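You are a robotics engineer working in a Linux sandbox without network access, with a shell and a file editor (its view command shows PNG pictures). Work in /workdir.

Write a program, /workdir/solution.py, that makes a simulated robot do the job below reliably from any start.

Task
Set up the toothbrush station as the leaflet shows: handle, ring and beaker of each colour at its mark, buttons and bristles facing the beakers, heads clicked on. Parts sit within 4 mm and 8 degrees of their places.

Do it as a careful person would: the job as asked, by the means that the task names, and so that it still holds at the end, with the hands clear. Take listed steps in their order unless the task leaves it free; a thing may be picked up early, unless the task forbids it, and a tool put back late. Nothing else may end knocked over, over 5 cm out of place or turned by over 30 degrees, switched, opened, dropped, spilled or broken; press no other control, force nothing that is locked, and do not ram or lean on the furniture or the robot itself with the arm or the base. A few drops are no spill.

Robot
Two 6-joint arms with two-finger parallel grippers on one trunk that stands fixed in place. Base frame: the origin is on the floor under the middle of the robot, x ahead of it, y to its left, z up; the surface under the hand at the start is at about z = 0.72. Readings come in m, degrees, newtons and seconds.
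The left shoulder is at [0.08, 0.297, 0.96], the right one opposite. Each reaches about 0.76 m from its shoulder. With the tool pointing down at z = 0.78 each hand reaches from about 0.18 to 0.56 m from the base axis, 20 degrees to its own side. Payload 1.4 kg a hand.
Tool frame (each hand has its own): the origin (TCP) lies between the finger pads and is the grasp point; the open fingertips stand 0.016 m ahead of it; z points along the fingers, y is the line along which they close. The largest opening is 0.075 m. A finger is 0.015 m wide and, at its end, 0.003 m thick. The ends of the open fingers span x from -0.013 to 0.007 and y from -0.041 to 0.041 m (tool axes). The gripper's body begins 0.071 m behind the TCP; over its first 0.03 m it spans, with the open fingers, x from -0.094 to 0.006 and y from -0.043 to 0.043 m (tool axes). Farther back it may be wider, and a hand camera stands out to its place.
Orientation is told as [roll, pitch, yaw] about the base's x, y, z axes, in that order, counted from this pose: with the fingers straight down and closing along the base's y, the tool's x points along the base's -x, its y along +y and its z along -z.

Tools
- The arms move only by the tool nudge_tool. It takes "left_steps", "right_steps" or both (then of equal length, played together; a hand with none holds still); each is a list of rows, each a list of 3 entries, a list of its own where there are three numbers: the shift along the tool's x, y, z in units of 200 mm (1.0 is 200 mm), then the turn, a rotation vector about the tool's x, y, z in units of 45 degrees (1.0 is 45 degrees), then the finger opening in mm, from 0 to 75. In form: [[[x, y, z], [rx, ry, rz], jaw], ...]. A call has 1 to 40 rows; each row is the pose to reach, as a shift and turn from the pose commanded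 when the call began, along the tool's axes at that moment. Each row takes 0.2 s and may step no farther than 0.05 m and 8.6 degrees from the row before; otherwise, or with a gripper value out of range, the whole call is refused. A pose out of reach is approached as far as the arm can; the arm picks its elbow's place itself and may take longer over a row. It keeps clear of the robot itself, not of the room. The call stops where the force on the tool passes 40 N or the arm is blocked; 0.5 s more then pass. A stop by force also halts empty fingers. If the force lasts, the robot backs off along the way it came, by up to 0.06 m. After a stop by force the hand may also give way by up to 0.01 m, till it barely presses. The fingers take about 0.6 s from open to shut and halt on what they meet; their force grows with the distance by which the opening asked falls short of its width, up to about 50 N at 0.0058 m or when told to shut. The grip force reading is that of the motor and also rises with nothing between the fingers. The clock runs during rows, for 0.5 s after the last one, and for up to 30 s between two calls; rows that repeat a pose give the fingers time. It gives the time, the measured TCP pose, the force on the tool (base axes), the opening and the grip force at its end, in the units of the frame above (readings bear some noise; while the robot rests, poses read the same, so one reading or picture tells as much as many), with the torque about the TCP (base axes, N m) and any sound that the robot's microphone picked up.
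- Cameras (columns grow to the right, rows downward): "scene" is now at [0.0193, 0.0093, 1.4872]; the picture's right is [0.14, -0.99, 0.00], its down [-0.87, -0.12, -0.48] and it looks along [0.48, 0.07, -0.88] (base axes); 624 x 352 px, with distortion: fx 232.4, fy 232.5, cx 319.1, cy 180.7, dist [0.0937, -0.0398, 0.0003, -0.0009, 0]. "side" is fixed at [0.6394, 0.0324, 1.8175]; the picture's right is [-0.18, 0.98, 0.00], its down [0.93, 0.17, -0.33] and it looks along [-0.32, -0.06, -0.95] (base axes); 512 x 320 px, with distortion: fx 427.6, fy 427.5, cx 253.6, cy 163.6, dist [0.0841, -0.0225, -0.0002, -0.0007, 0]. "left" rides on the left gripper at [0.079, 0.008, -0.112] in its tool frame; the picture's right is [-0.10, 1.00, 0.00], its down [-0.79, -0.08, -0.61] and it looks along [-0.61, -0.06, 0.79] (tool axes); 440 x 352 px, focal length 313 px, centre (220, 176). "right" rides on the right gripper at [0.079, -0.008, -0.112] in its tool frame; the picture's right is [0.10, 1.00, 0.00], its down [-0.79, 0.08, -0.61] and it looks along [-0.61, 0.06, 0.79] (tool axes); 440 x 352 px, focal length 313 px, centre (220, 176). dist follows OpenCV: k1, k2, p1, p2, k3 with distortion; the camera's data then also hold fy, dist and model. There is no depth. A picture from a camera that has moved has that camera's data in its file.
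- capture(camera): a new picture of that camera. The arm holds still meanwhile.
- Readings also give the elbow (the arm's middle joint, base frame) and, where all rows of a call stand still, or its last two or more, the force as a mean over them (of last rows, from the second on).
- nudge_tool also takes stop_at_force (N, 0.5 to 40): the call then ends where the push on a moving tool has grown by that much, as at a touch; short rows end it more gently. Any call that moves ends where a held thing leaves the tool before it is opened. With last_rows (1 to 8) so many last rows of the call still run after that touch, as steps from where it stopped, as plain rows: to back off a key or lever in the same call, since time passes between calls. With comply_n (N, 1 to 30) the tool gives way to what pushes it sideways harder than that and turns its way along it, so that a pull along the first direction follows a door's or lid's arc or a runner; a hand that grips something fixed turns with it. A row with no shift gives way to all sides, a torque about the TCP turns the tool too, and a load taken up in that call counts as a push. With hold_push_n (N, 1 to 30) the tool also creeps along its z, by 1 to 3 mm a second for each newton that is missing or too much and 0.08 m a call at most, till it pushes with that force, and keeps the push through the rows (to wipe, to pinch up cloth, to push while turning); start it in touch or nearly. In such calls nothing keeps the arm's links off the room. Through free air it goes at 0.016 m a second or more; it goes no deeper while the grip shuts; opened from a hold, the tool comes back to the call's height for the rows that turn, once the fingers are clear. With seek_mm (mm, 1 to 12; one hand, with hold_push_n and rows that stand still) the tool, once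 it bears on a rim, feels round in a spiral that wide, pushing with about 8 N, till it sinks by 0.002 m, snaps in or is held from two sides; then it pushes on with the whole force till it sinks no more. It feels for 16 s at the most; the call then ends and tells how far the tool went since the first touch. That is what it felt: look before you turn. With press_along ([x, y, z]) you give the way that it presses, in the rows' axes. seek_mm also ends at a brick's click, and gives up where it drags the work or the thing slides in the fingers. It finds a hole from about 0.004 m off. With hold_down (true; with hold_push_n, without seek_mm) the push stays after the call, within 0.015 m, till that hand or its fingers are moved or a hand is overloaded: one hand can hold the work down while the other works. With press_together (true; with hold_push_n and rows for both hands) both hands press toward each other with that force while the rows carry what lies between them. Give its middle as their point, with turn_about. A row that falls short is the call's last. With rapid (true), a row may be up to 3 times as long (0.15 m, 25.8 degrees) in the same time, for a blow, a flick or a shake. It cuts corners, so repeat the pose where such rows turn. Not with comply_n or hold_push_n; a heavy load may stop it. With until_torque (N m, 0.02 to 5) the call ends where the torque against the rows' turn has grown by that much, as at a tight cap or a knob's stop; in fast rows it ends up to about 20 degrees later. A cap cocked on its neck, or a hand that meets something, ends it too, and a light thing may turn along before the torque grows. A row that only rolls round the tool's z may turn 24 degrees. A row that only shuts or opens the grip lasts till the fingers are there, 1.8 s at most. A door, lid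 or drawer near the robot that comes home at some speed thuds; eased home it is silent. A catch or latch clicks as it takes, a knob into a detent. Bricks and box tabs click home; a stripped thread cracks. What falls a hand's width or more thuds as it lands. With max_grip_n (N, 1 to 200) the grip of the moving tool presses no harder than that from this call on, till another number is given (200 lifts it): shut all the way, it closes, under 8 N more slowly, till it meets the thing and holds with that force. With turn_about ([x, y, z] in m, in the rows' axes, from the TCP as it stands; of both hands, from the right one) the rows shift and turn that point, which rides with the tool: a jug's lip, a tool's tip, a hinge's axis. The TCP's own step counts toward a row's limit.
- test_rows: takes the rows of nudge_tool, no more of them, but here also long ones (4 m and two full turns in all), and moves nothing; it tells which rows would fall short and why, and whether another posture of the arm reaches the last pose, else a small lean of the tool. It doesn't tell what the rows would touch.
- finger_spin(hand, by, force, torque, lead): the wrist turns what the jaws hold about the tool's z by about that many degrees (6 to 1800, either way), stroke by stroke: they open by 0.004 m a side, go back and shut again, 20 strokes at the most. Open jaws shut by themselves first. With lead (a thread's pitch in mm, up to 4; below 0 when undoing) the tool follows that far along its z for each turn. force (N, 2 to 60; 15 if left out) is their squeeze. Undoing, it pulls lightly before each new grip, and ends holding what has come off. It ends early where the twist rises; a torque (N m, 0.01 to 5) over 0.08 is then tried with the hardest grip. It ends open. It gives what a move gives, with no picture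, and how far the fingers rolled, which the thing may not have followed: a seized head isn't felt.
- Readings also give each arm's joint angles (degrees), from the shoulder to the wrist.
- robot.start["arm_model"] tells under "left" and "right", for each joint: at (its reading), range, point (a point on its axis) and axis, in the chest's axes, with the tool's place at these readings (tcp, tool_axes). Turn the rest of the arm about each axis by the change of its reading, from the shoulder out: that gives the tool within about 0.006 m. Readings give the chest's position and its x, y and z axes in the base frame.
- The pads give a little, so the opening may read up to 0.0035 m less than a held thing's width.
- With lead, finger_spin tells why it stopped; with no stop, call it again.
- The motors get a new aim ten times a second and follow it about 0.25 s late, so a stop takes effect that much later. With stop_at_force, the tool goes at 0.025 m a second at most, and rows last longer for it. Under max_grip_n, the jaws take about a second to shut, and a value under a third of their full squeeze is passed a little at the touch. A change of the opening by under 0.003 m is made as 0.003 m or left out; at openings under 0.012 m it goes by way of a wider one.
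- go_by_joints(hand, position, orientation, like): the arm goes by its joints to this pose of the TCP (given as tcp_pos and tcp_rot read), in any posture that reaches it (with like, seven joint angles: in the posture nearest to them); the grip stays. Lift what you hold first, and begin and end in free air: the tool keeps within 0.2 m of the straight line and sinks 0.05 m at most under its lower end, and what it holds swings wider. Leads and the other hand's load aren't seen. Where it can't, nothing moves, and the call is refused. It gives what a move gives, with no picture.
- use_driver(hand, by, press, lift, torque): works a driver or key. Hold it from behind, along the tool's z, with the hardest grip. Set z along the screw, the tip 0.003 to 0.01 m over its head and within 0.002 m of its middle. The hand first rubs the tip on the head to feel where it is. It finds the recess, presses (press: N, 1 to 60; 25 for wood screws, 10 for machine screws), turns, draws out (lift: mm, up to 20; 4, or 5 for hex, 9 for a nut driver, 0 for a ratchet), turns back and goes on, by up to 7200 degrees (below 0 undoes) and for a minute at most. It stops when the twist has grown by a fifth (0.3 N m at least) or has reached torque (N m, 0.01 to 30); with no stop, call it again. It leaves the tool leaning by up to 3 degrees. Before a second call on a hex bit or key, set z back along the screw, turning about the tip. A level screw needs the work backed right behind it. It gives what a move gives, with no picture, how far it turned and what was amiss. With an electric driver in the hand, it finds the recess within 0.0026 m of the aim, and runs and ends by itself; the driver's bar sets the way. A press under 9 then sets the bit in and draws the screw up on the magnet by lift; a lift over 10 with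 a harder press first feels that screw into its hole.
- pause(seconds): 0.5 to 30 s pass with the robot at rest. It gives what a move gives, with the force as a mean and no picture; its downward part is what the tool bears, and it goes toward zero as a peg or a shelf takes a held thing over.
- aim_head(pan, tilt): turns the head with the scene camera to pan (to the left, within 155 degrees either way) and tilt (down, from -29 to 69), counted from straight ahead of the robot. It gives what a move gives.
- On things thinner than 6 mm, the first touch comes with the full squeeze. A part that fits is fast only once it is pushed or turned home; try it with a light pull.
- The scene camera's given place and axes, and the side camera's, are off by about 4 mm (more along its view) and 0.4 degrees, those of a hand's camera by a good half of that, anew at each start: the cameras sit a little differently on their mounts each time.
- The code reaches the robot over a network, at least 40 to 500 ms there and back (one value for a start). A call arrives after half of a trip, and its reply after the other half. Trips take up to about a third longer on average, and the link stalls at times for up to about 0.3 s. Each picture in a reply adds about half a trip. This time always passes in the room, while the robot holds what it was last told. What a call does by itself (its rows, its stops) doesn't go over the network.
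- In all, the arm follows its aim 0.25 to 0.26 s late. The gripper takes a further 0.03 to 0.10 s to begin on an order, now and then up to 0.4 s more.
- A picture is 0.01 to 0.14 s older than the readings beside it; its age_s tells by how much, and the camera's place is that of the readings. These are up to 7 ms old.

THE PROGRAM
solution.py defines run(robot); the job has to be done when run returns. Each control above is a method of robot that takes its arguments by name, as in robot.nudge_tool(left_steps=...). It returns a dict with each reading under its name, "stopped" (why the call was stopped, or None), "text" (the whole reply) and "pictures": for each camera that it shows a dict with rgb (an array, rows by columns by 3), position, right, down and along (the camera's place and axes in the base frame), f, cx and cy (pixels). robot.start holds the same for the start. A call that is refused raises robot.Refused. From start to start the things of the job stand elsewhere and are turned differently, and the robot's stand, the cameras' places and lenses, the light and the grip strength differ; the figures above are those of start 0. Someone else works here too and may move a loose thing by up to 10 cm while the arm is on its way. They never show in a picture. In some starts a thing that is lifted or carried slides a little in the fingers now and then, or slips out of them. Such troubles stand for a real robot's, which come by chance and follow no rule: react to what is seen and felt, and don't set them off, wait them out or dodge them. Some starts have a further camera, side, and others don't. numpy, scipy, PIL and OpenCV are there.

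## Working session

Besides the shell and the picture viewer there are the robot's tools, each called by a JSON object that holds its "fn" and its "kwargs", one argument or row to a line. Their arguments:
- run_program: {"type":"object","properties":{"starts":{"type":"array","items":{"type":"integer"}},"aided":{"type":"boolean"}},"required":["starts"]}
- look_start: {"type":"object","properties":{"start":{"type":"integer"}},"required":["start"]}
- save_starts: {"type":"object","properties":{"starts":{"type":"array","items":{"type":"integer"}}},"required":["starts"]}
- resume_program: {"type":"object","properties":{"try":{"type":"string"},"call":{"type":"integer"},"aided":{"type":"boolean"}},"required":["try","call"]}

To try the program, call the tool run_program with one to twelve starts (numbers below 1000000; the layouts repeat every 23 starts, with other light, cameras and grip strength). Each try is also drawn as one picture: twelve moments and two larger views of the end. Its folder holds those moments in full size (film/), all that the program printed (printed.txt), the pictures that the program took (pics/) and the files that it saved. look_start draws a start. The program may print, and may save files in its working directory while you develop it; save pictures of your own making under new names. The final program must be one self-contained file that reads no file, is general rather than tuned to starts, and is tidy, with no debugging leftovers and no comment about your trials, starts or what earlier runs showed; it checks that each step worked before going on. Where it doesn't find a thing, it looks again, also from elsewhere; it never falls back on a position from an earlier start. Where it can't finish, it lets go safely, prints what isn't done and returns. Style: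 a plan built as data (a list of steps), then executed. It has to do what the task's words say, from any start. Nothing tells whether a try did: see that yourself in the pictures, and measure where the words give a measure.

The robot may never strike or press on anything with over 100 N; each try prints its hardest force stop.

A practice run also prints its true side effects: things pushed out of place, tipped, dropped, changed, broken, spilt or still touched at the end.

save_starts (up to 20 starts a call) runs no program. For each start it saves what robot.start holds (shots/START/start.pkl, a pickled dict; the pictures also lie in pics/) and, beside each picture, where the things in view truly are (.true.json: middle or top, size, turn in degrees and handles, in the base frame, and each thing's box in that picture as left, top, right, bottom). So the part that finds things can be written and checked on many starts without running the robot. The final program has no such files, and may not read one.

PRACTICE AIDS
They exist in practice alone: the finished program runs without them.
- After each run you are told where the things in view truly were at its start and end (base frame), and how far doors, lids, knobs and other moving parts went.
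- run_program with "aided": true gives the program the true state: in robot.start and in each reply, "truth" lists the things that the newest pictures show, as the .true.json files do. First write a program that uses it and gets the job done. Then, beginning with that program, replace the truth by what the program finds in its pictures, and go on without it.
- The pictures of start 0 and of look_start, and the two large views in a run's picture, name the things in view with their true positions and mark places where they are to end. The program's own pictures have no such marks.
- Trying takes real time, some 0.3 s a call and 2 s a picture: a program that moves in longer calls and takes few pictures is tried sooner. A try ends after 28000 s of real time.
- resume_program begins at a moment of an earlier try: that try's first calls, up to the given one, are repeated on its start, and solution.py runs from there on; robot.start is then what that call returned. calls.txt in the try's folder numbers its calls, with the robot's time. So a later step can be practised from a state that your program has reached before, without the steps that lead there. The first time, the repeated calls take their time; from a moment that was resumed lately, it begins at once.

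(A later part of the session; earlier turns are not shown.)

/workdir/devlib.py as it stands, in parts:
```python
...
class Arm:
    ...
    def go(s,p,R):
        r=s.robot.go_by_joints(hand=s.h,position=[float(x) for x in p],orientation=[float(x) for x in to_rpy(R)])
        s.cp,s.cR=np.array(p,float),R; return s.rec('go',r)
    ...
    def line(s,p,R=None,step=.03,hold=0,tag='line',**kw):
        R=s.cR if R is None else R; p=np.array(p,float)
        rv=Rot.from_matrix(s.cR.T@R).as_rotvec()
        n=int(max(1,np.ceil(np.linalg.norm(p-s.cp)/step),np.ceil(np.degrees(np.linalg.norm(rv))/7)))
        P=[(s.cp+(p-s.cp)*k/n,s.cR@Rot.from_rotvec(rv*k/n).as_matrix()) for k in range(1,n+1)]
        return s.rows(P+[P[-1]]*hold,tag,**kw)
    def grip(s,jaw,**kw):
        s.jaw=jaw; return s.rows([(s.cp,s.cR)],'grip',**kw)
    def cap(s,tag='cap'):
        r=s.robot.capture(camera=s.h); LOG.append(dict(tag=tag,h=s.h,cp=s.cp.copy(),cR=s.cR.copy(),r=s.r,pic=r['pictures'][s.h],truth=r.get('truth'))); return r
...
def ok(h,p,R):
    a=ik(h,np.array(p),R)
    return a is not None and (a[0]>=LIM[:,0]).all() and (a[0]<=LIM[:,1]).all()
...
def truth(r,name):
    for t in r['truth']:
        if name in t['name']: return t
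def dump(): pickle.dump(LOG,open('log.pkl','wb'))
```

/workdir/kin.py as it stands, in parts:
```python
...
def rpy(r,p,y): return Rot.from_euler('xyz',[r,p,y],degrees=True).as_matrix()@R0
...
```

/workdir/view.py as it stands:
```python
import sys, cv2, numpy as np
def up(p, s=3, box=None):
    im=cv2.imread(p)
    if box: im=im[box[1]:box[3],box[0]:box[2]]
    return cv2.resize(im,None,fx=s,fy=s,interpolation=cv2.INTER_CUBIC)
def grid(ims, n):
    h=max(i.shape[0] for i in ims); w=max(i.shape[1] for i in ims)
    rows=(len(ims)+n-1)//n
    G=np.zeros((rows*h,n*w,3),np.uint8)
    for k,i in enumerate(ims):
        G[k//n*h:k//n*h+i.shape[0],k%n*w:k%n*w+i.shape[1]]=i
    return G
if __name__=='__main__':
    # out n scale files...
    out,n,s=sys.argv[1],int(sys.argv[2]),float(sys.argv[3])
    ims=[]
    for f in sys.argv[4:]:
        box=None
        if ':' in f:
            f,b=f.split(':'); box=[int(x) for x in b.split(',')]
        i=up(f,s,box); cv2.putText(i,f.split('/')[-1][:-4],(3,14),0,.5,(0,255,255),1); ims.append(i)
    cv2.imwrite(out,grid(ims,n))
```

```bash
cd /workdir; cat > anakin.py <<'E'
import pickle,numpy as np,sys
from kin import *
from scipy.optimize import least_squares
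np.set_printoptions(precision=2,suppress=True,linewidth=170)
V=pickle.load(open(sys.argv[1],'rb')); M=pickle.load(open('shots/1/start.pkl','rb'))['arm_model']
J=[0,1,3,4,5,6]
def axes(m,q,chest=np.array([0,0,.96])):
    R=np.eye(3); t=np.zeros(3); out=[]
    for a,p,ax,qq in zip(m['at'],m['point'],m['axis'],q):
        p=np.array(p); out.append((R@p+t+chest,R@np.array(ax)))
        Ri=Rot.from_rotvec(np.array(ax)*np.radians(qq-a)).as_matrix(); t=t+R@(p-Ri@p); R=R@Ri
    return [out[j] for j in J]
for h in ('left','right'):
    rows=[]
    for hh,r,P,R,t,rms in V:
        if hh!=h: continue
        Rr=np.array([P['right'],P['down'],P['along']]).T; q=np.array(r[h+'_joint angles']); Rt=rpy(*r[h+'_tcp_rot'])
        w=Rot.from_matrix(R@Rr.T).as_rotvec(); tcp=np.array(r[h+'_tcp_pos']); dt=t+Rot.from_rotvec(w).apply(tcp-P['position'])-tcp
        A=axes(M[h],q); Jm=np.array([np.r_[a,np.cross(a,tcp-p)] for p,a in A]).T
        dq=np.degrees(np.linalg.solve(Jm,np.r_[w,dt]))
        print(h[0],q[J],'rot(tool)',np.degrees(Rt.T@w),'dt(tool)',Rt.T@dt*1000,'dt',dt*1000,'dq',dq)
        rows.append((q,Jm,Rt,np.r_[w,dt],A,tcp))
E
python3 anakin.py v/views1.pkl
```

```text
l [ 49.1  26.8  91.1  50.2 100.1   9.4] rot(tool) [ 3.71 -1.53 -3.7 ] dt(tool) [ 6.72 -6.68 -4.03] dt [-10.15  -0.91   1.43] dq [-0.58 -3.59  4.7  -3.35 -3.53  2.75]
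l [ 54.    0.3 120.2  40.1 100.   18.7] rot(tool) [ 3.7  -1.1  -3.39] dt(tool) [ 6.42 -8.73 -7.2 ] dt [-12.1   -2.78   3.91] dq [ 0.03 -3.55  2.81 -1.51 -3.14  3.03]
l [ 47.9   0.2 123.8  31.9  97.4   0.6] rot(tool) [ 3.36 -2.35 -3.05] dt(tool) [ 4.87 -9.66 -8.16] dt [-12.71  -1.86   4.3 ] dq [-0.2  -4.1   3.33 -1.66 -3.41  2.56]
l [ 38.   19.3  92.7  57.7  91.8 -25.8] rot(tool) [ 2.2  -3.88 -3.19] dt(tool) [ 1.93 -8.5  -4.11] dt [-9.03 -1.75  2.87] dq [-0.91 -3.67  3.92 -2.82 -3.83  2.23]
l [44.3 43.8 73.7 63.4 96.9 15.1] rot(tool) [ 4.13 -1.38 -3.8 ] dt(tool) [ 5.81 -5.13 -1.66] dt [-7.67 -1.76  0.95] dq [-0.83 -3.94  5.99 -4.58 -3.61  2.67]
l [ 49.2  50.7  58.   75.  101.4  74.6] rot(tool) [ 2.73  2.63 -3.94] dt(tool) [ 7.78  0.23 -2.8 ] dt [-7.37 -3.47  1.42] dq [-0.32 -4.18  7.08 -4.93 -3.24  3.23]
l [ 45.8   9.6 105.   52.2  94.1  25.1] rot(tool) [ 3.95 -0.85 -3.19] dt(tool) [ 8.03 -7.18 -6.52] dt [-11.22  -3.32   4.66] dq [-0.2  -3.73  3.57 -2.31 -3.27  2.81]
l [ 42.    9.5 112.5  38.7  92.4  20.3] rot(tool) [ 3.88 -1.1  -3.08] dt(tool) [ 6.59 -5.14 -8.32] dt [-10.04  -0.99   6.11] dq [-0.73 -3.9   3.71 -2.21 -3.5   2.29]
l [43.8 50.7 37.7 84.2 85.8 70. ] rot(tool) [ 3.5   1.84 -3.07] dt(tool) [ 6.02 -0.52 -8.28] dt [-5.54 -1.91  8.41] dq [-0.48 -7.4  12.53 -7.76 -2.98  2.79]
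l [40.8 53.6 44.7 79.  81.8 64.1] rot(tool) [ 3.36  1.82 -3.  ] dt(tool) [ 6.06  0.84 -5.75] dt [-5.55 -0.75  6.25] dq [-0.65 -6.14 10.68 -6.69 -3.14  2.67]
l [54.2 28.8 75.8 74.7 96.  40.5] rot(tool) [ 3.86  0.45 -3.74] dt(tool) [ 9.37 -6.63 -2.99] dt [-10.89  -4.36   1.77] dq [-0.02 -3.41  4.55 -3.33 -3.23  3.49]
l [49.4 26.8 99.2 34.3 98.  35.6] rot(tool) [ 3.84  0.04 -3.2 ] dt(tool) [ 8.54 -4.07 -7.77] dt [-11.29  -1.09   4.62] dq [-0.26 -3.66  4.94 -3.54 -3.23  2.65]
l [38.6 47.7 65.7 72.3 85.9 54.6] rot(tool) [ 4.03  1.2  -3.15] dt(tool) [ 5.57 -1.51 -4.31] dt [-4.36 -3.02  4.87] dq [-0.73 -4.12  6.34 -4.76 -3.24  2.61]
l [42.9 26.9 83.5 64.5 84.   4. ] rot(tool) [ 3.59 -2.37 -3.22] dt(tool) [ 4.63 -5.74 -3.86] dt [-7.19 -0.98  4.07] dq [-0.99 -3.7   4.64 -3.47 -3.5   2.5 ]
l [39.5 40.1 56.2 83.6 83.6  1.1] rot(tool) [ 3.63 -2.58 -3.04] dt(tool) [ 4.19 -6.64 -2.5 ] dt [-7.21 -2.35  3.22] dq [-0.84 -4.66  6.96 -4.87 -3.58  2.49]
l [44.9 28.4 85.2 65.9 86.9  7.1] rot(tool) [ 3.78 -2.14 -3.38] dt(tool) [ 4.67 -5.6  -2.51] dt [-7.04 -1.44  2.79] dq [-0.99 -3.55  4.51 -3.5  -3.5   2.53]
l [ 36.7   3.3 113.8  48.9  78.7 -25.2] rot(tool) [ 2.09 -3.98 -2.5 ] dt(tool) [ 0.54 -8.32 -5.87] dt [-8.13 -1.44  5.99] dq [-1.25 -3.6   2.86 -1.78 -3.88  1.8 ]
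l [ 41.8  16.8 100.3  53.8  80.3 -19.3] rot(tool) [ 2.41 -3.69 -2.93] dt(tool) [ 2.55 -6.96 -4.81] dt [-7.36  0.11  4.9 ] dq [-1.26 -3.54  3.72 -2.67 -3.69  2.13]
l [ 44.9  38.4  61.6  84.5  98.5 -12.5] rot(tool) [ 3.26 -3.33 -3.93] dt(tool) [ 2.59 -9.27  0.67] dt [-9.17 -2.58 -1.56] dq [-0.73 -4.16  5.99 -4.51 -3.86  2.81]
l [41.3 39.  79.9 53.3 91.7 38.2] rot(tool) [ 4.02  0.14 -3.15] dt(tool) [ 7.25 -2.24 -5.7 ] dt [-8.   -1.51  4.87] dq [-0.64 -3.99  5.86 -4.28 -3.33  2.44]
r [44.3 47.3 66.5 68.  95.  32.7] rot(tool) [ 0.97 -1.07 -2.49] dt(tool) [-3.26 -0.9   7.47] dt [ 3.68 -0.84 -7.28] dq [ 0.32  0.75  0.27 -1.37  1.39 -2.2 ]
r [ 62.5  37.1  67.7  75.8 107.3  73.2] rot(tool) [ 0.67 -1.26 -2.85] dt(tool) [1.33 1.35 9.03] dt [ 1.34  0.22 -9.13] dq [ 0.49  1.19  0.25 -1.    1.4  -2.25]
r [46.6 38.2 82.9 50.5 98.3 59.2] rot(tool) [ 0.7  -1.19 -2.99] dt(tool) [-0.38 -0.78  6.76] dt [ 1.56 -0.81 -6.59] dq [ 0.47  0.97 -0.17 -0.75  1.45 -2.52]
r [43.  25.7 86.2 58.3 87.9 -4.4] rot(tool) [ 1.39 -0.22 -3.18] dt(tool) [-2.09  2.13  6.85] dt [ 0.51  3.92 -6.34] dq [ 1.29  0.52  0.68 -1.56  1.59 -1.91]
r [ 37.9  23.9  99.9  42.2  82.5 -23.6] rot(tool) [ 1.34  0.3  -3.14] dt(tool) [-2.43  0.86  5.9 ] dt [ 0.98  3.95 -4.99] dq [ 1.29  0.55  0.41 -1.39  1.67 -1.84]
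r [ 53.9  25.3  94.7  57.1 109.6  67. ] rot(tool) [ 0.57 -1.24 -2.72] dt(tool) [-0.25 -0.12  7.  ] dt [ 2.29 -1.29 -6.49] dq [ 0.34  0.99  0.23 -1.05  1.38 -2.35]
r [ 46.2  33.4  84.1  54.8 102.   51. ] rot(tool) [ 0.74 -1.14 -3.01] dt(tool) [0.35 0.46 5.94] dt [ 1.15  0.2  -5.86] dq [ 0.64  0.85  0.04 -0.89  1.44 -2.38]
r [ 50.8  42.3  64.6  71.9  96.8 -16.4] rot(tool) [ 1.31  0.12 -2.65] dt(tool) [-3.47  0.47  7.41] dt [ 1.71  2.95 -7.46] dq [ 0.78  0.64  0.79 -1.59  1.31 -1.89]
r [ 49.5  37.8  80.7  57.5 103.5  37. ] rot(tool) [ 1.03 -0.85 -3.05] dt(tool) [-0.11  1.23  6.91] dt [ 1.4   0.53 -6.86] dq [ 0.67  1.07 -0.03 -0.94  1.38 -2.38]
r [ 37.6  25.5  88.3  58.4  91.5 -18.4] rot(tool) [ 1.27 -0.11 -3.06] dt(tool) [-3.39  2.14  4.92] dt [ 0.71  4.3  -4.61] dq [ 1.26  0.28  0.75 -1.51  1.34 -1.83]
r [ 46.7  15.2 102.6  46.7  95.5  33.7] rot(tool) [ 1.13 -0.95 -3.12] dt(tool) [-0.11  0.02  6.43] dt [ 1.72  0.86 -6.14] dq [ 0.91  0.83  0.29 -1.2   1.72 -2.25]
r [37.4 33.3 87.8 59.7 86.4 64.8] rot(tool) [ 0.18 -1.38 -2.97] dt(tool) [-0.79 -0.35  6.79] dt [ 0.22 -0.38 -6.83] dq [ 0.61  0.41  0.64 -1.51  1.33 -2.33]
r [38.7 39.4 66.2 76.6 84.7 41.9] rot(tool) [ 0.62 -1.31 -2.62] dt(tool) [-2.67  0.38  6.84] dt [ 2.07  0.55 -7.03] dq [ 0.58  0.3   0.75 -1.67  1.31 -1.99]
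r [40.6 49.6 59.9 76.2 91.3 65.1] rot(tool) [ 0.13 -1.29 -2.51] dt(tool) [-2.68  0.48  7.03] dt [ 2.2  -1.26 -7.1 ] dq [ 0.25  0.46  0.6  -1.47  1.2  -2.27]
r [40.9 62.4 36.7 83.4 85.4 46. ] rot(tool) [ 0.62 -1.27 -2.66] dt(tool) [-3.94 -0.49  7.67] dt [ 3.22 -0.59 -7.99] dq [ 0.31  0.65  0.24 -1.35  1.34 -2.32]
r [ 44.1  27.6 100.1  42.1  94.2 -24.9] rot(tool) [ 1.26  0.24 -2.91] dt(tool) [-2.45 -0.29  5.55] dt [ 2.12  2.56 -5.09] dq [ 0.88  0.79  0.29 -1.33  1.4  -2.06]
r [ 65.7  34.6  79.   61.1 114.3  83.1] rot(tool) [ 0.65 -1.32 -3.04] dt(tool) [ 1.27 -1.24  9.4 ] dt [ 2.38 -1.67 -9.12] dq [ 0.2   1.35  0.04 -0.76  1.41 -2.6 ]
r [ 60.6  33.8  81.7  59.9 106.1  74. ] rot(tool) [ 0.63 -1.34 -3.12] dt(tool) [ 1.75 -0.46  8.82] dt [ 0.72 -0.66 -8.95] dq [ 0.55  1.19  0.2  -0.99  1.5  -2.48]
r [51.8 17.9 95.9 60.6 98.9 49.4] rot(tool) [ 0.93 -1.41 -3.05] dt(tool) [0.86 2.23 7.02] dt [ 0.37  2.06 -7.12] dq [ 1.2   0.91  0.39 -1.32  1.79 -1.87]
r [47.6 41.6 63.3 78.2 90.4 -3.3] rot(tool) [ 1.44 -0.58 -2.77] dt(tool) [-4.43  1.72  7.44] dt [ 1.22  4.18 -7.68] dq [ 1.05  0.35  1.03 -2.03  1.35 -1.72]
```

```bash
cd /workdir; cat > anakin.py <<'E'
import pickle,numpy as np,sys
from kin import *
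from scipy.optimize import least_squares
np.set_printoptions(precision=2,suppress=True,linewidth=170)
V=pickle.load(open(sys.argv[1],'rb')); M=pickle.load(open('shots/1/start.pkl','rb'))['arm_model']
J=[0,1,3,4,5,6]
def axes(m,q,chest=np.array([0,0,.96])):
    R=np.eye(3); t=np.zeros(3); out=[]
    for a,p,ax,qq in zip(m['at'],m['point'],m['axis'],q):
        p=np.array(p); out.append((R@p+t+chest,R@np.array(ax)))
        Ri=Rot.from_rotvec(np.array(ax)*np.radians(qq-a)).as_matrix(); t=t+R@(p-Ri@p); R=R@Ri
    return [out[j] for j in J]
for h in ('left','right'):
    rows=[]
    for hh,r,P,R,t,rms in V:
        if hh!=h: continue
        Rr=Rot.from_matrix(np.array([P['right'],P['down'],P['along']]).T).as_matrix(); q=np.array(r[h+'_joint angles'])
        A=axes(M[h],q); tcp=np.array(r[h+'_tcp_pos']); Rt=rpy(*r[h+'_tcp_rot'])
        ms=[((A[1][0]+A[2][0])/2,.9),((A[2][0]+A[3][0])/2,1.),(A[4][0],.5),(tcp+Rt@[-.04,0,-.09],.7)]
        tau=np.array([0]+[sum(np.cross(c-A[j][0],[0,0,-9.8*m])@A[j][1] for c,m in ms[min(j-1,3):]) for j in range(1,6)])
        rows.append((Rr,P['position'],R,t,A,tau,Rt,q))
    def res(x,mask):
        x=x*mask; out=[]
        for Rr,pr,R,t,A,tau,Rt,q in rows:
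            Rc=Rot.from_rotvec(Rt@x[6:9]).as_matrix()@Rr; pc=pr+Rt@x[9:12]
            for j in range(5,-1,-1):
                Q=Rot.from_rotvec(A[j][1]*(x[j]+x[12+j]*tau[j])).as_matrix(); Rc=Q@Rc; pc=A[j][0]+Q@(pc-A[j][0])
            pc=pc+x[18:21]; Q=Rot.from_rotvec(x[21:24]).as_matrix(); Rc=Q@Rc; pc=Q@(pc-[.38,0,.72])+[.38,0,.72]
            f=np.array([0,0,.25])
            out.append(np.r_[np.degrees(Rot.from_matrix(R@Rc.T).as_rotvec())*3,(t+R@f-pc-Rc@f)*1000])
        return np.array(out)
    for name,idx in (('joints',range(6)),('+mount',range(12)),('+grav',range(18)),('j+m+shift',list(range(12))+[18,19,20]),('j+m+g+shift',range(21)),('all',range(24))):
        mask=np.zeros(24); mask[list(idx)]=1
        s=least_squares(lambda x:np.r_[res(x,mask).ravel(),x*10],np.zeros(24)); x=s.x; e=res(x,mask)
        print(h,name,'rms deg',e[:,:3].std(0)/3,'mm',e[:,3:].std(0)); print('   dq',np.degrees(x[:6]),'mount',np.degrees(x[6:9]),x[9:12]*1000,'grav',np.degrees(x[12:18]),'shift',x[18:21]*1000,np.degrees(x[21:]))
E
python3 anakin.py v/views1.pkl
```

```text
left joints rms deg [0.22 0.13 0.21] mm [1.99 1.64 3.95]
   dq [-0.69 -2.93  3.48 -2.55 -3.5   2.67] mount [0. 0. 0.] [0. 0. 0.] grav [0. 0. 0. 0. 0. 0.] shift [0. 0. 0.] [0. 0. 0.]
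left +mount rms deg [0.48 0.29 0.22] mm [1.01 1.49 2.48]
   dq [-0.67 -0.8   2.09 -2.29 -3.93  2.99] mount [ 0.08 -1.48  0.4 ] [ 6.    3.61 -5.26] grav [0. 0. 0. 0. 0. 0.] shift [0. 0. 0.] [0. 0. 0.]
left +grav rms deg [0.41 0.21 0.19] mm [1.06 1.09 0.96]
   dq [-0.61 -4.85  7.69 -2.61 -3.54  2.92] mount [ 0.18 -0.63  0.23] [3.01 2.61 1.94] grav [-0.    0.27 -1.07  1.73  4.13  0.89] shift [0. 0. 0.] [0. 0. 0.]
left j+m+shift rms deg [0.09 0.13 0.21] mm [0.85 0.79 0.69]
   dq [-1.11  0.31  0.29 -2.71 -3.73  1.85] mount [-0.07 -0.5  -0.37] [ 2.05  0.03 -5.31] grav [ 0.  0.  0. -0.  0. -0.] shift [-11.68   6.68   0.37] [0. 0. 0.]
left j+m+g+shift rms deg [0.09 0.11 0.21] mm [0.82 0.79 0.69]
   dq [-1.12  0.04 -0.43 -2.8  -3.73  1.77] mount [-0.08 -0.5  -0.44] [ 2.17 -0.11 -2.5 ] grav [-0.    0.02  0.17  0.33  1.03  0.77] shift [-11.72   6.75   2.92] [0. 0. 0.]
left all rms deg [0.09 0.1  0.12] mm [0.74 0.57 0.52]
   dq [-0.58  1.36 -0.53 -2.82 -4.44  1.71] mount [ 0.08 -0.3  -0.77] [ 2.07 -0.13 -3.14] grav [-0.    0.06  0.23  0.25  2.29  0.5 ] shift [ 0.76  7.64 15.39] [-0.53 -1.97  0.42]
right joints rms deg [0.31 0.17 0.19] mm [1.6  2.04 1.3 ]
   dq [ 0.54  0.65  0.54 -1.42  1.2  -2.41] mount [0. 0. 0.] [0. 0. 0.] grav [0. 0. 0. 0. 0. 0.] shift [0. 0. 0.] [0. 0. 0.]
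right +mount rms deg [0.3  0.17 0.21] mm [1.05 1.11 1.25]
   dq [ 0.36  0.2   1.07 -1.41  0.68 -0.28] mount [ 0.54 -0.44 -2.28] [-1.7  -2.14  1.8 ] grav [0. 0. 0. 0. 0. 0.] shift [0. 0. 0.] [0. 0. 0.]
right +grav rms deg [0.3  0.13 0.21] mm [0.92 1.16 1.21]
   dq [ 0.39 -0.05 -1.13 -1.11  0.69 -0.44] mount [ 0.55 -0.48 -2.08] [-1.56 -1.85  3.68] grav [0.   0.02 0.43 0.42 0.84 0.88] shift [0. 0. 0.] [0. 0. 0.]
right j+m+shift rms deg [0.23 0.16 0.21] mm [0.95 1.14 1.3 ]
   dq [-0.38 -0.13  0.57 -0.64  0.73 -0.7 ] mount [ 0.42 -0.41 -2.59] [-2.28 -3.44  0.19] grav [-0.  0.  0. -0. -0. -0.] shift [-4.09  4.54 -6.06] [0. 0. 0.]
right j+m+g+shift rms deg [0.22 0.12 0.21] mm [0.88 1.16 1.24]
   dq [-0.41 -0.46 -1.5  -0.77  0.75 -0.8 ] mount [ 0.43 -0.44 -2.51] [-2.04 -3.42  3.55] grav [-0.    0.04  0.47  0.49  1.    0.81] shift [-4.6   4.84 -2.64] [0. 0. 0.]
right all rms deg [0.06 0.08 0.12] mm [0.71 0.73 0.28]
   dq [-0.15  0.3   0.73 -0.59 -0.28 -0.85] mount [ 0.09 -0.12 -2.18] [-2.89 -3.9   3.98] grav [ 0.    0.06 -0.09  1.05  1.55  0.1 ] shift [4.77 1.93 4.68] [-0.33 -1.87 -0.1 ]
```

```bash
cd /workdir; python3 - <<'E'
import json,glob
for s in (17,15,14,0,18):
    T={}
    for f in glob.glob(f'shots/{s}/pics/*.true.json'):
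        for t in json.load(open(f))['things']: T[t['name']]=t
    print(s,T['sand timer'],[ (t['centre']) for n,t in T.items() if 'ring' in n])
E
cat kin.py devlib.py > solution.py; cat >> solution.py <<'E'
def run(robot):
    np.set_printoptions(precision=2,suppress=True)
    arms={h:Arm(robot,h) for h in ('left','right')}
    for h,s in (('left',1),('right',-1)):
        a=arms[h]; a.go([.35,.33*s,1.02],rpy(0,-25,0))
    H=np.array(truth(robot.start,'blue brush')['centre'])
    def shot(a,p,R,tag):
        if not ok(a.h,p,R): print('no',tag,p); return
        a.line(p,R,hold=1); a.cap(tag)
    a=arms['left']
    a.line([H[0]-.08,H[1],.90],rpy(0,-35,0))
    shot(a,[H[0]-.035,H[1],.85],rpy(0,-35,0),'handle')
    shot(a,[H[0]-.035,H[1]+.03,.86],rpy(0,-45,0),'handle')
    shot(a,[H[0]-.06,H[1]+.03,.84],rpy(0,-35,-30),'handle')
    shot(a,[H[0]-.05,H[1]+.0,.90],rpy(0,-10,-30),'handle')
    shot(a,[H[0]-.11,H[1]+.03,.83],rpy(0,-25,0),'head')
    shot(a,[H[0]-.12,H[1]+.03,.82],rpy(0,-40,0),'head')
    a.line([H[0]-.12,H[1]+.06,.90],rpy(0,-10,-60))
    shot(a,[H[0]-.10,H[1]+.12,.83],rpy(0,-25,-70),'head')
    shot(a,[H[0]-.10,H[1]+.15,.82],rpy(0,-40,-85),'head')
    a.line([H[0]-.12,H[1]+.06,.90],rpy(0,-10,-30))
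    Rg=np.array(truth(robot.start,'yellow marker')['centre'])
    shot(a,[Rg[0]-.01,Rg[1],.77],rpy(0,-15,0),'ring')
    shot(a,[Rg[0]-.02,Rg[1],.76],rpy(0,-35,0),'ring')
    a.line([.3,.3,.95],rpy(0,-25,0))
    a=arms['right']
    D=np.array(truth(robot.start,'mint')['centre'])+[0,.075,0]
    a.line([D[0]-.08,D[1],.90],rpy(0,-35,0))
    shot(a,[D[0]-.035,D[1],.85],rpy(0,-35,0),'disp')
    shot(a,[D[0]-.02,D[1]+.07,.87],rpy(0,-25,0),'disp')
    shot(a,[D[0]-.02,D[1]-.07,.86],rpy(0,-35,0),'disp')
    shot(a,[D[0]-.10,D[1],.88],rpy(0,-10,0),'beaker')
    shot(a,[D[0]-.20,D[1],.86],rpy(0,-25,0),'beaker')
    shot(a,[D[0]-.22,D[1]+.04,.85],rpy(0,-35,0),'beaker')
    a.line([.3,-.25,.95],rpy(0,-25,0))
    l=arms['left']; l.line([.40,.10,.86],rpy(0,-30,0))
    for j in (75,30,0):
        l.grip(j); l.line(l.cp,hold=2); l.cap('self')
        a.grip(j); a.line(a.cp,hold=2); a.cap('self')
    l.grip(30); a.grip(75)
    shot(a,[.36,-.08,.95],rpy(0,-40,80),'gripper')
    shot(a,[.33,-.10,.99],rpy(0,-45,80),'gripper')
    robot.capture(camera='scene')
    dump()
E
```

```text
17 {'name': 'sand timer', 'centre': [0.661, -0.353, 0.767], 'size': [0.026, 0.026, 0.082], 'yaw': 47.0, 'tilt': 1, 'foot_top_z': [0.726, 0.808]} [[0.477, 0.294, 0.729], [0.424, 0.204, 0.729], [0.46, 0.357, 0.729], [0.429, 0.248, 0.729]]
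15 {'name': 'sand timer', 'centre': [0.605, -0.356, 0.767], 'size': [0.026, 0.026, 0.082], 'yaw': -27.0, 'tilt': 0, 'foot_top_z': [0.726, 0.808]} [[0.388, 0.333, 0.729], [0.351, 0.197, 0.729], [0.423, 0.375, 0.729], [0.424, 0.261, 0.729]]
14 {'name': 'sand timer', 'centre': [0.437, -0.152, 0.766], 'size': [0.026, 0.026, 0.082], 'yaw': 4.0, 'tilt': 0, 'foot_top_z': [0.725, 0.807]} [[0.331, 0.482, 0.729]]
0 {'name': 'sand timer', 'centre': [0.429, -0.201, 0.766], 'size': [0.026, 0.026, 0.082], 'yaw': -154.0, 'tilt': 0, 'foot_top_z': [0.725, 0.807]} [[0.336, 0.312, 0.729], [0.29, 0.222, 0.729], [0.309, 0.471, 0.724], [0.325, 0.268, 0.729]]
18 {'name': 'sand timer', 'centre': [0.478, -0.365, 0.766], 'size': [0.026, 0.026, 0.082], 'yaw': -90.0, 'tilt': 0, 'foot_top_z': [0.725, 0.807]} [[0.225, 0.268, 0.724], [0.335, 0.19, 0.729], [0.25, 0.322, 0.729], [0.262, 0.231, 0.729]]
```

{"fn": "run_program", "kwargs": {
  "starts": [0,1],
  "aided": true
}}

```text
start 0: the program ran to its end; ended at 62 s after 64 calls; force stops 0; side effects: none; picture: runs/008_start0/film.png
truly, at the start (base frame, m): toothbrush station base middle [0.414, 0.006, 0.737], turned -100.0 degrees; blue brush handle middle [0.47, 0.284, 0.796], turned -90.0 degrees; blue marker ring middle [0.336, 0.312, 0.729], turned 57.0 degrees; pink brush handle middle [0.47, 0.408, 0.796], turned -90.0 degrees; pink marker ring middle [0.29, 0.222, 0.729], turned -90.0 degrees; green brush handle middle [0.47, 0.222, 0.796], turned -90.0 degrees; green marker ring middle [0.309, 0.471, 0.724], turned -50.0 degrees; yellow brush handle middle [0.47, 0.346, 0.796], turned -90.0 degrees; yellow marker ring middle [0.325, 0.268, 0.729], turned 18.0 degrees; blue rinsing beaker middle [0.385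, -0.37, 0.764], turned -90.0 degrees; pink rinsing beaker middle [0.29, -0.26, 0.764], turned -90.0 degrees; green rinsing beaker middle [0.385, -0.26, 0.764], turned -90.0 degrees; yellow rinsing beaker middle [0.29, -0.37, 0.764], turned -90.0 degrees; mint toothpaste dispenser middle [0.478, -0.39, 0.779], turned -90.0 degrees; sand timer middle [0.429, -0.201, 0.766], turned -154.0 degrees; orange toothpaste dispenser middle [0.478, -0.24, 0.779], turned -90.0 degrees
truly, at the end (base frame, m): toothbrush station base middle [0.414, 0.006, 0.737], turned -100.0 degrees; blue brush handle middle [0.47, 0.284, 0.796], turned -90.0 degrees; blue marker ring middle [0.336, 0.312, 0.729], turned 57.0 degrees; pink brush handle middle [0.47, 0.408, 0.796], turned -90.0 degrees; pink marker ring middle [0.29, 0.222, 0.729], turned -90.0 degrees; green brush handle middle [0.47, 0.222, 0.796], turned -90.0 degrees; green marker ring middle [0.309, 0.471, 0.724], turned -50.0 degrees; yellow brush handle middle [0.47, 0.346, 0.796], turned -90.0 degrees; yellow marker ring middle [0.325, 0.268, 0.729], turned 18.0 degrees; blue rinsing beaker middle [0.385, -0.37, 0.764], turned -90.0 degrees; pink rinsing beaker middle [0.29, -0.26, 0.764], turned -90.0 degrees; green rinsing beaker middle [0.385, -0.26, 0.764], turned -90.0 degrees; yellow rinsing beaker middle [0.29, -0.37, 0.764], turned -90.0 degrees; mint toothpaste dispenser middle [0.478, -0.39, 0.779], turned -90.0 degrees; sand timer middle [0.429, -0.201, 0.766], turned -154.0 degrees; orange toothpaste dispenser middle [0.478, -0.24, 0.779], turned -90.0 degrees
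no head [np.float64(0.37), np.float64(0.43399999999999994), 0.82]

start 1: the program ran to its end; ended at 65 s after 64 calls; force stops 0; side effects: none; picture: runs/008_start1/film.png
truly, at the start (base frame, m): toothbrush station base middle [0.38, -0.003, 0.737], turned -121.0 degrees; blue brush handle middle [0.466, 0.283, 0.796], turned -88.0 degrees; blue marker ring middle [0.246, 0.348, 0.729], turned -158.0 degrees; pink brush handle middle [0.462, 0.407, 0.796], turned -88.0 degrees; pink marker ring middle [0.276, 0.236, 0.729], turned 62.0 degrees; green brush handle middle [0.468, 0.221, 0.796], turned -88.0 degrees; green marker ring middle [0.306, 0.377, 0.729], turned 146.0 degrees; yellow brush handle middle [0.464, 0.345, 0.796], turned -88.0 degrees; yellow marker ring middle [0.326, 0.269, 0.729], turned 9.0 degrees; blue rinsing beaker middle [0.39, -0.371, 0.764], turned -86.0 degrees; pink rinsing beaker middle [0.287, -0.268, 0.764], turned -86.0 degrees; green rinsing beaker middle [0.382, -0.262, 0.764], turned -86.0 degrees; yellow rinsing beaker middle [0.295, -0.378, 0.764], turned -86.0 degrees; mint toothpaste dispenser middle [0.484, -0.385, 0.779], turned -86.0 degrees; sand timer middle [0.479, -0.31, 0.766], turned -86.0 degrees; orange toothpaste dispenser middle [0.474, -0.236, 0.779], turned -86.0 degrees
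truly, at the end (base frame, m): toothbrush station base middle [0.38, -0.003, 0.737], turned -121.0 degrees; blue brush handle middle [0.466, 0.283, 0.796], turned -88.0 degrees; blue marker ring middle [0.246, 0.348, 0.729], turned -158.0 degrees; pink brush handle middle [0.462, 0.407, 0.796], turned -88.0 degrees; pink marker ring middle [0.276, 0.236, 0.729], turned 62.0 degrees; green brush handle middle [0.468, 0.221, 0.796], turned -88.0 degrees; green marker ring middle [0.306, 0.377, 0.729], turned 146.0 degrees; yellow brush handle middle [0.464, 0.345, 0.796], turned -88.0 degrees; yellow marker ring middle [0.326, 0.269, 0.729], turned 9.0 degrees; blue rinsing beaker middle [0.39, -0.371, 0.764], turned -86.0 degrees; pink rinsing beaker middle [0.287, -0.268, 0.764], turned -86.0 degrees; green rinsing beaker middle [0.382, -0.262, 0.764], turned -86.0 degrees; yellow rinsing beaker middle [0.295, -0.378, 0.764], turned -86.0 degrees; mint toothpaste dispenser middle [0.484, -0.385, 0.779], turned -86.0 degrees; sand timer middle [0.479, -0.31, 0.766], turned -86.0 degrees; orange toothpaste dispenser middle [0.474, -0.236, 0.779], turned -86.0 degrees
no head [np.float64(0.366), np.float64(0.43299999999999994), 0.82]
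```

```bash
cd /workdir; cat > showlog.py <<'E'
import pickle,cv2,sys,numpy as np
from view import grid
def pics(run): return [e for e in pickle.load(open(f'runs/{run}/log.pkl','rb')) if 'pic' in e]
def show(run,idx,n,s,out='v/a.png',box=None):
    L=pics(run); ims=[]
    for i in idx:
        im=cv2.cvtColor(L[i]['pic']['rgb'],cv2.COLOR_RGB2BGR)[::-1,::-1]
        if box: im=im[box[1]:box[3],box[0]:box[2]]
        im=cv2.resize(im,None,fx=s,fy=s,interpolation=cv2.INTER_CUBIC); cv2.putText(im,str(i),(3,14),0,.5,(0,255,255),1); ims.append(im)
    cv2.imwrite(out,grid(ims,n))
E
python3 -c "
from showlog import *
print([(i,e['tag']) for i,e in enumerate(pics('008_start1'))])
show('008_start1',[1,2,5,6],2,2.2); show('008_start0',[9,13,21,22],2,2.2,'v/b.png')"
```

```text
[(0, 'handle'), (1, 'handle'), (2, 'handle'), (3, 'handle'), (4, 'head'), (5, 'head'), (6, 'head'), (7, 'ring'), (8, 'ring'), (9, 'disp'), (10, 'disp'), (11, 'disp'), (12, 'beaker'), (13, 'beaker'), (14, 'beaker'), (15, 'self'), (16, 'self'), (17, 'self'), (18, 'self'), (19, 'self'), (20, 'self'), (21, 'gripper'), (22, 'gripper')]
```

View /workdir/v/a.png

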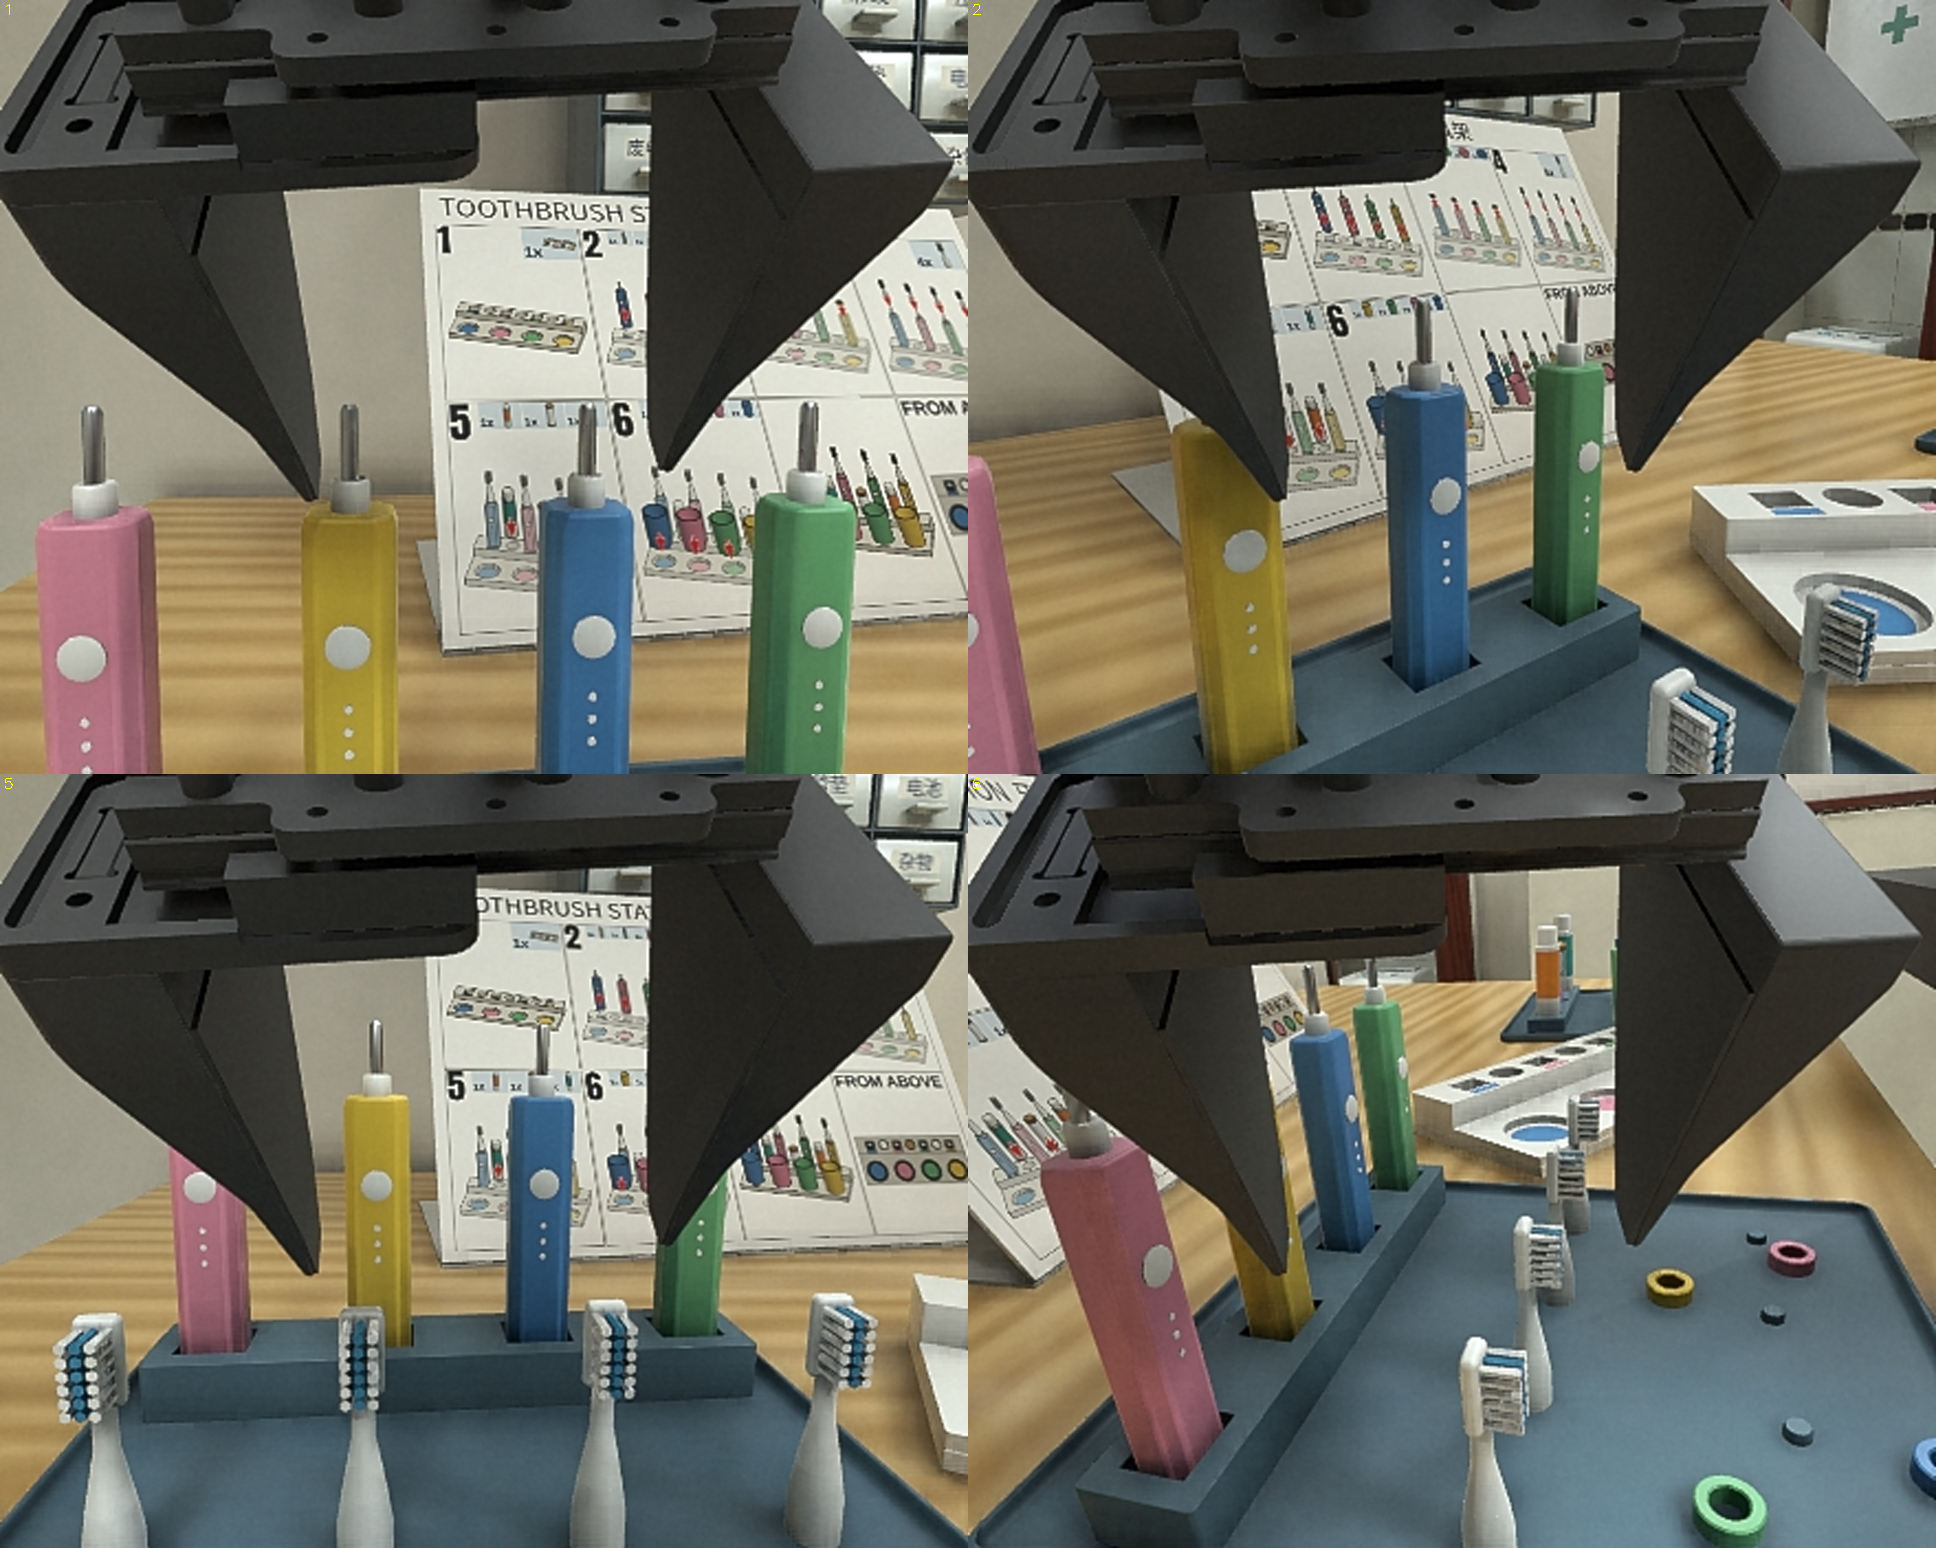

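View /workdir/v/b.png

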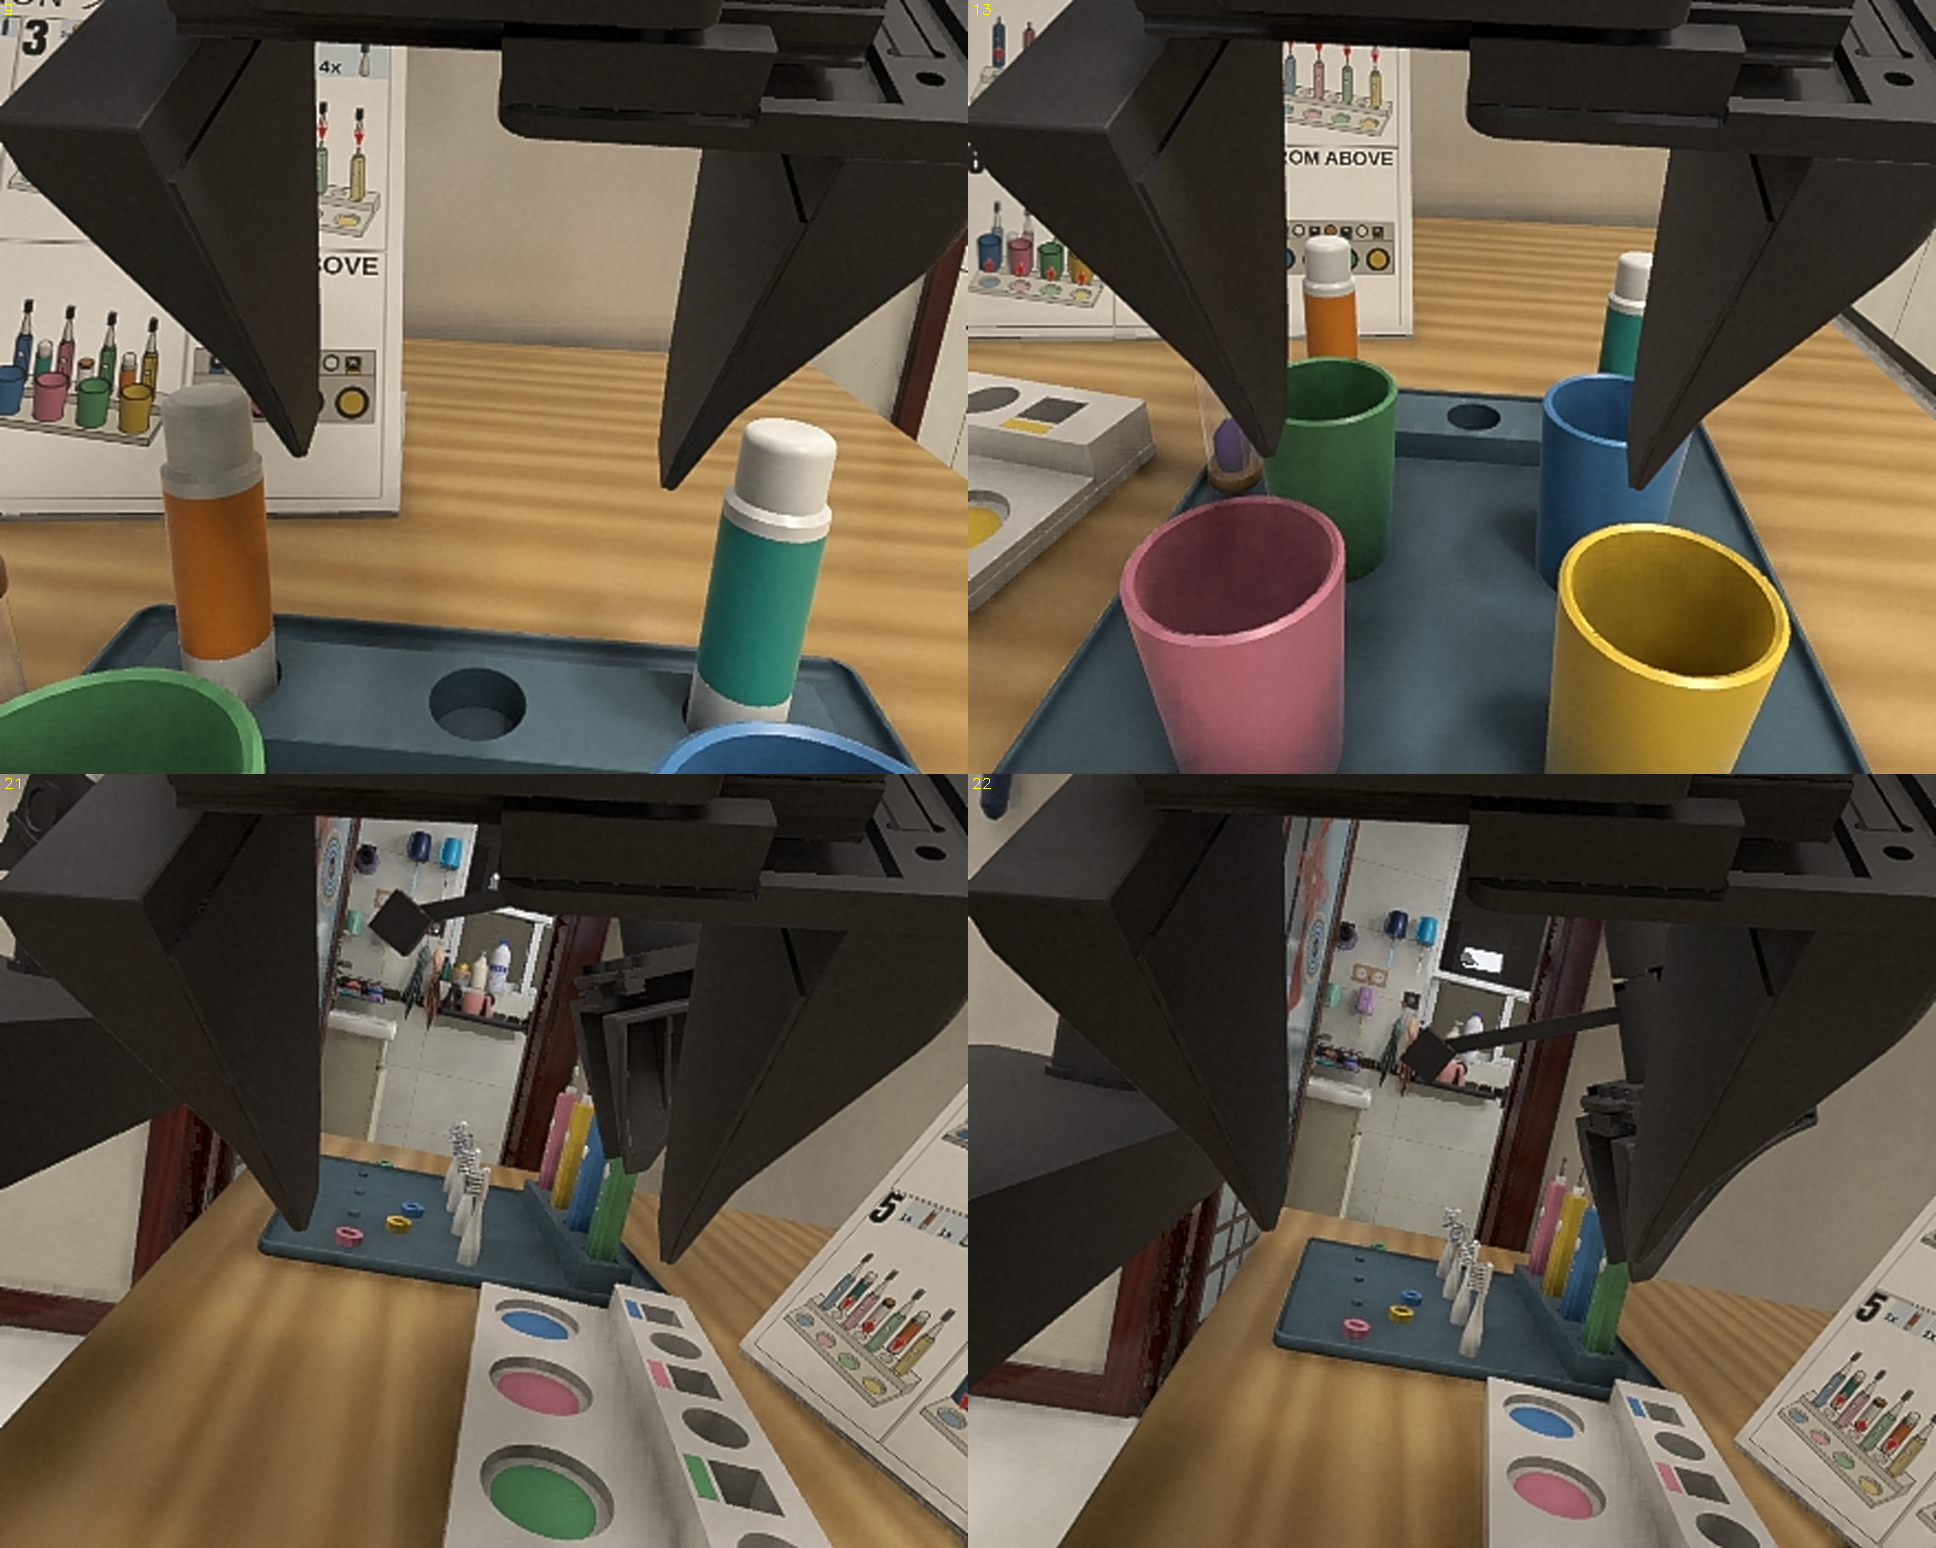

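```bash
cd /workdir; python3 -c "
from showlog import *
L=pics('008_start1')
print([(L[i]['r']['left_width']) for i in (15,17,19)])
show('008_start1',[15,17],1,3,box=(0,0,440,250)); show('008_start0',[21],1,6,'v/b.png',box=(150,30,350,210))
a=cv2.imread('v/a.png'); b=cv2.imread('v/b.png'); G=np.zeros((1500,1320+660,3),np.uint8); G[:,:1320]=a; G[:1080,1320:]=b[:,540:1200]; cv2.imwrite('v/a.png',G)"
```

```text
[0.075, 0.0302, 0.0]
```

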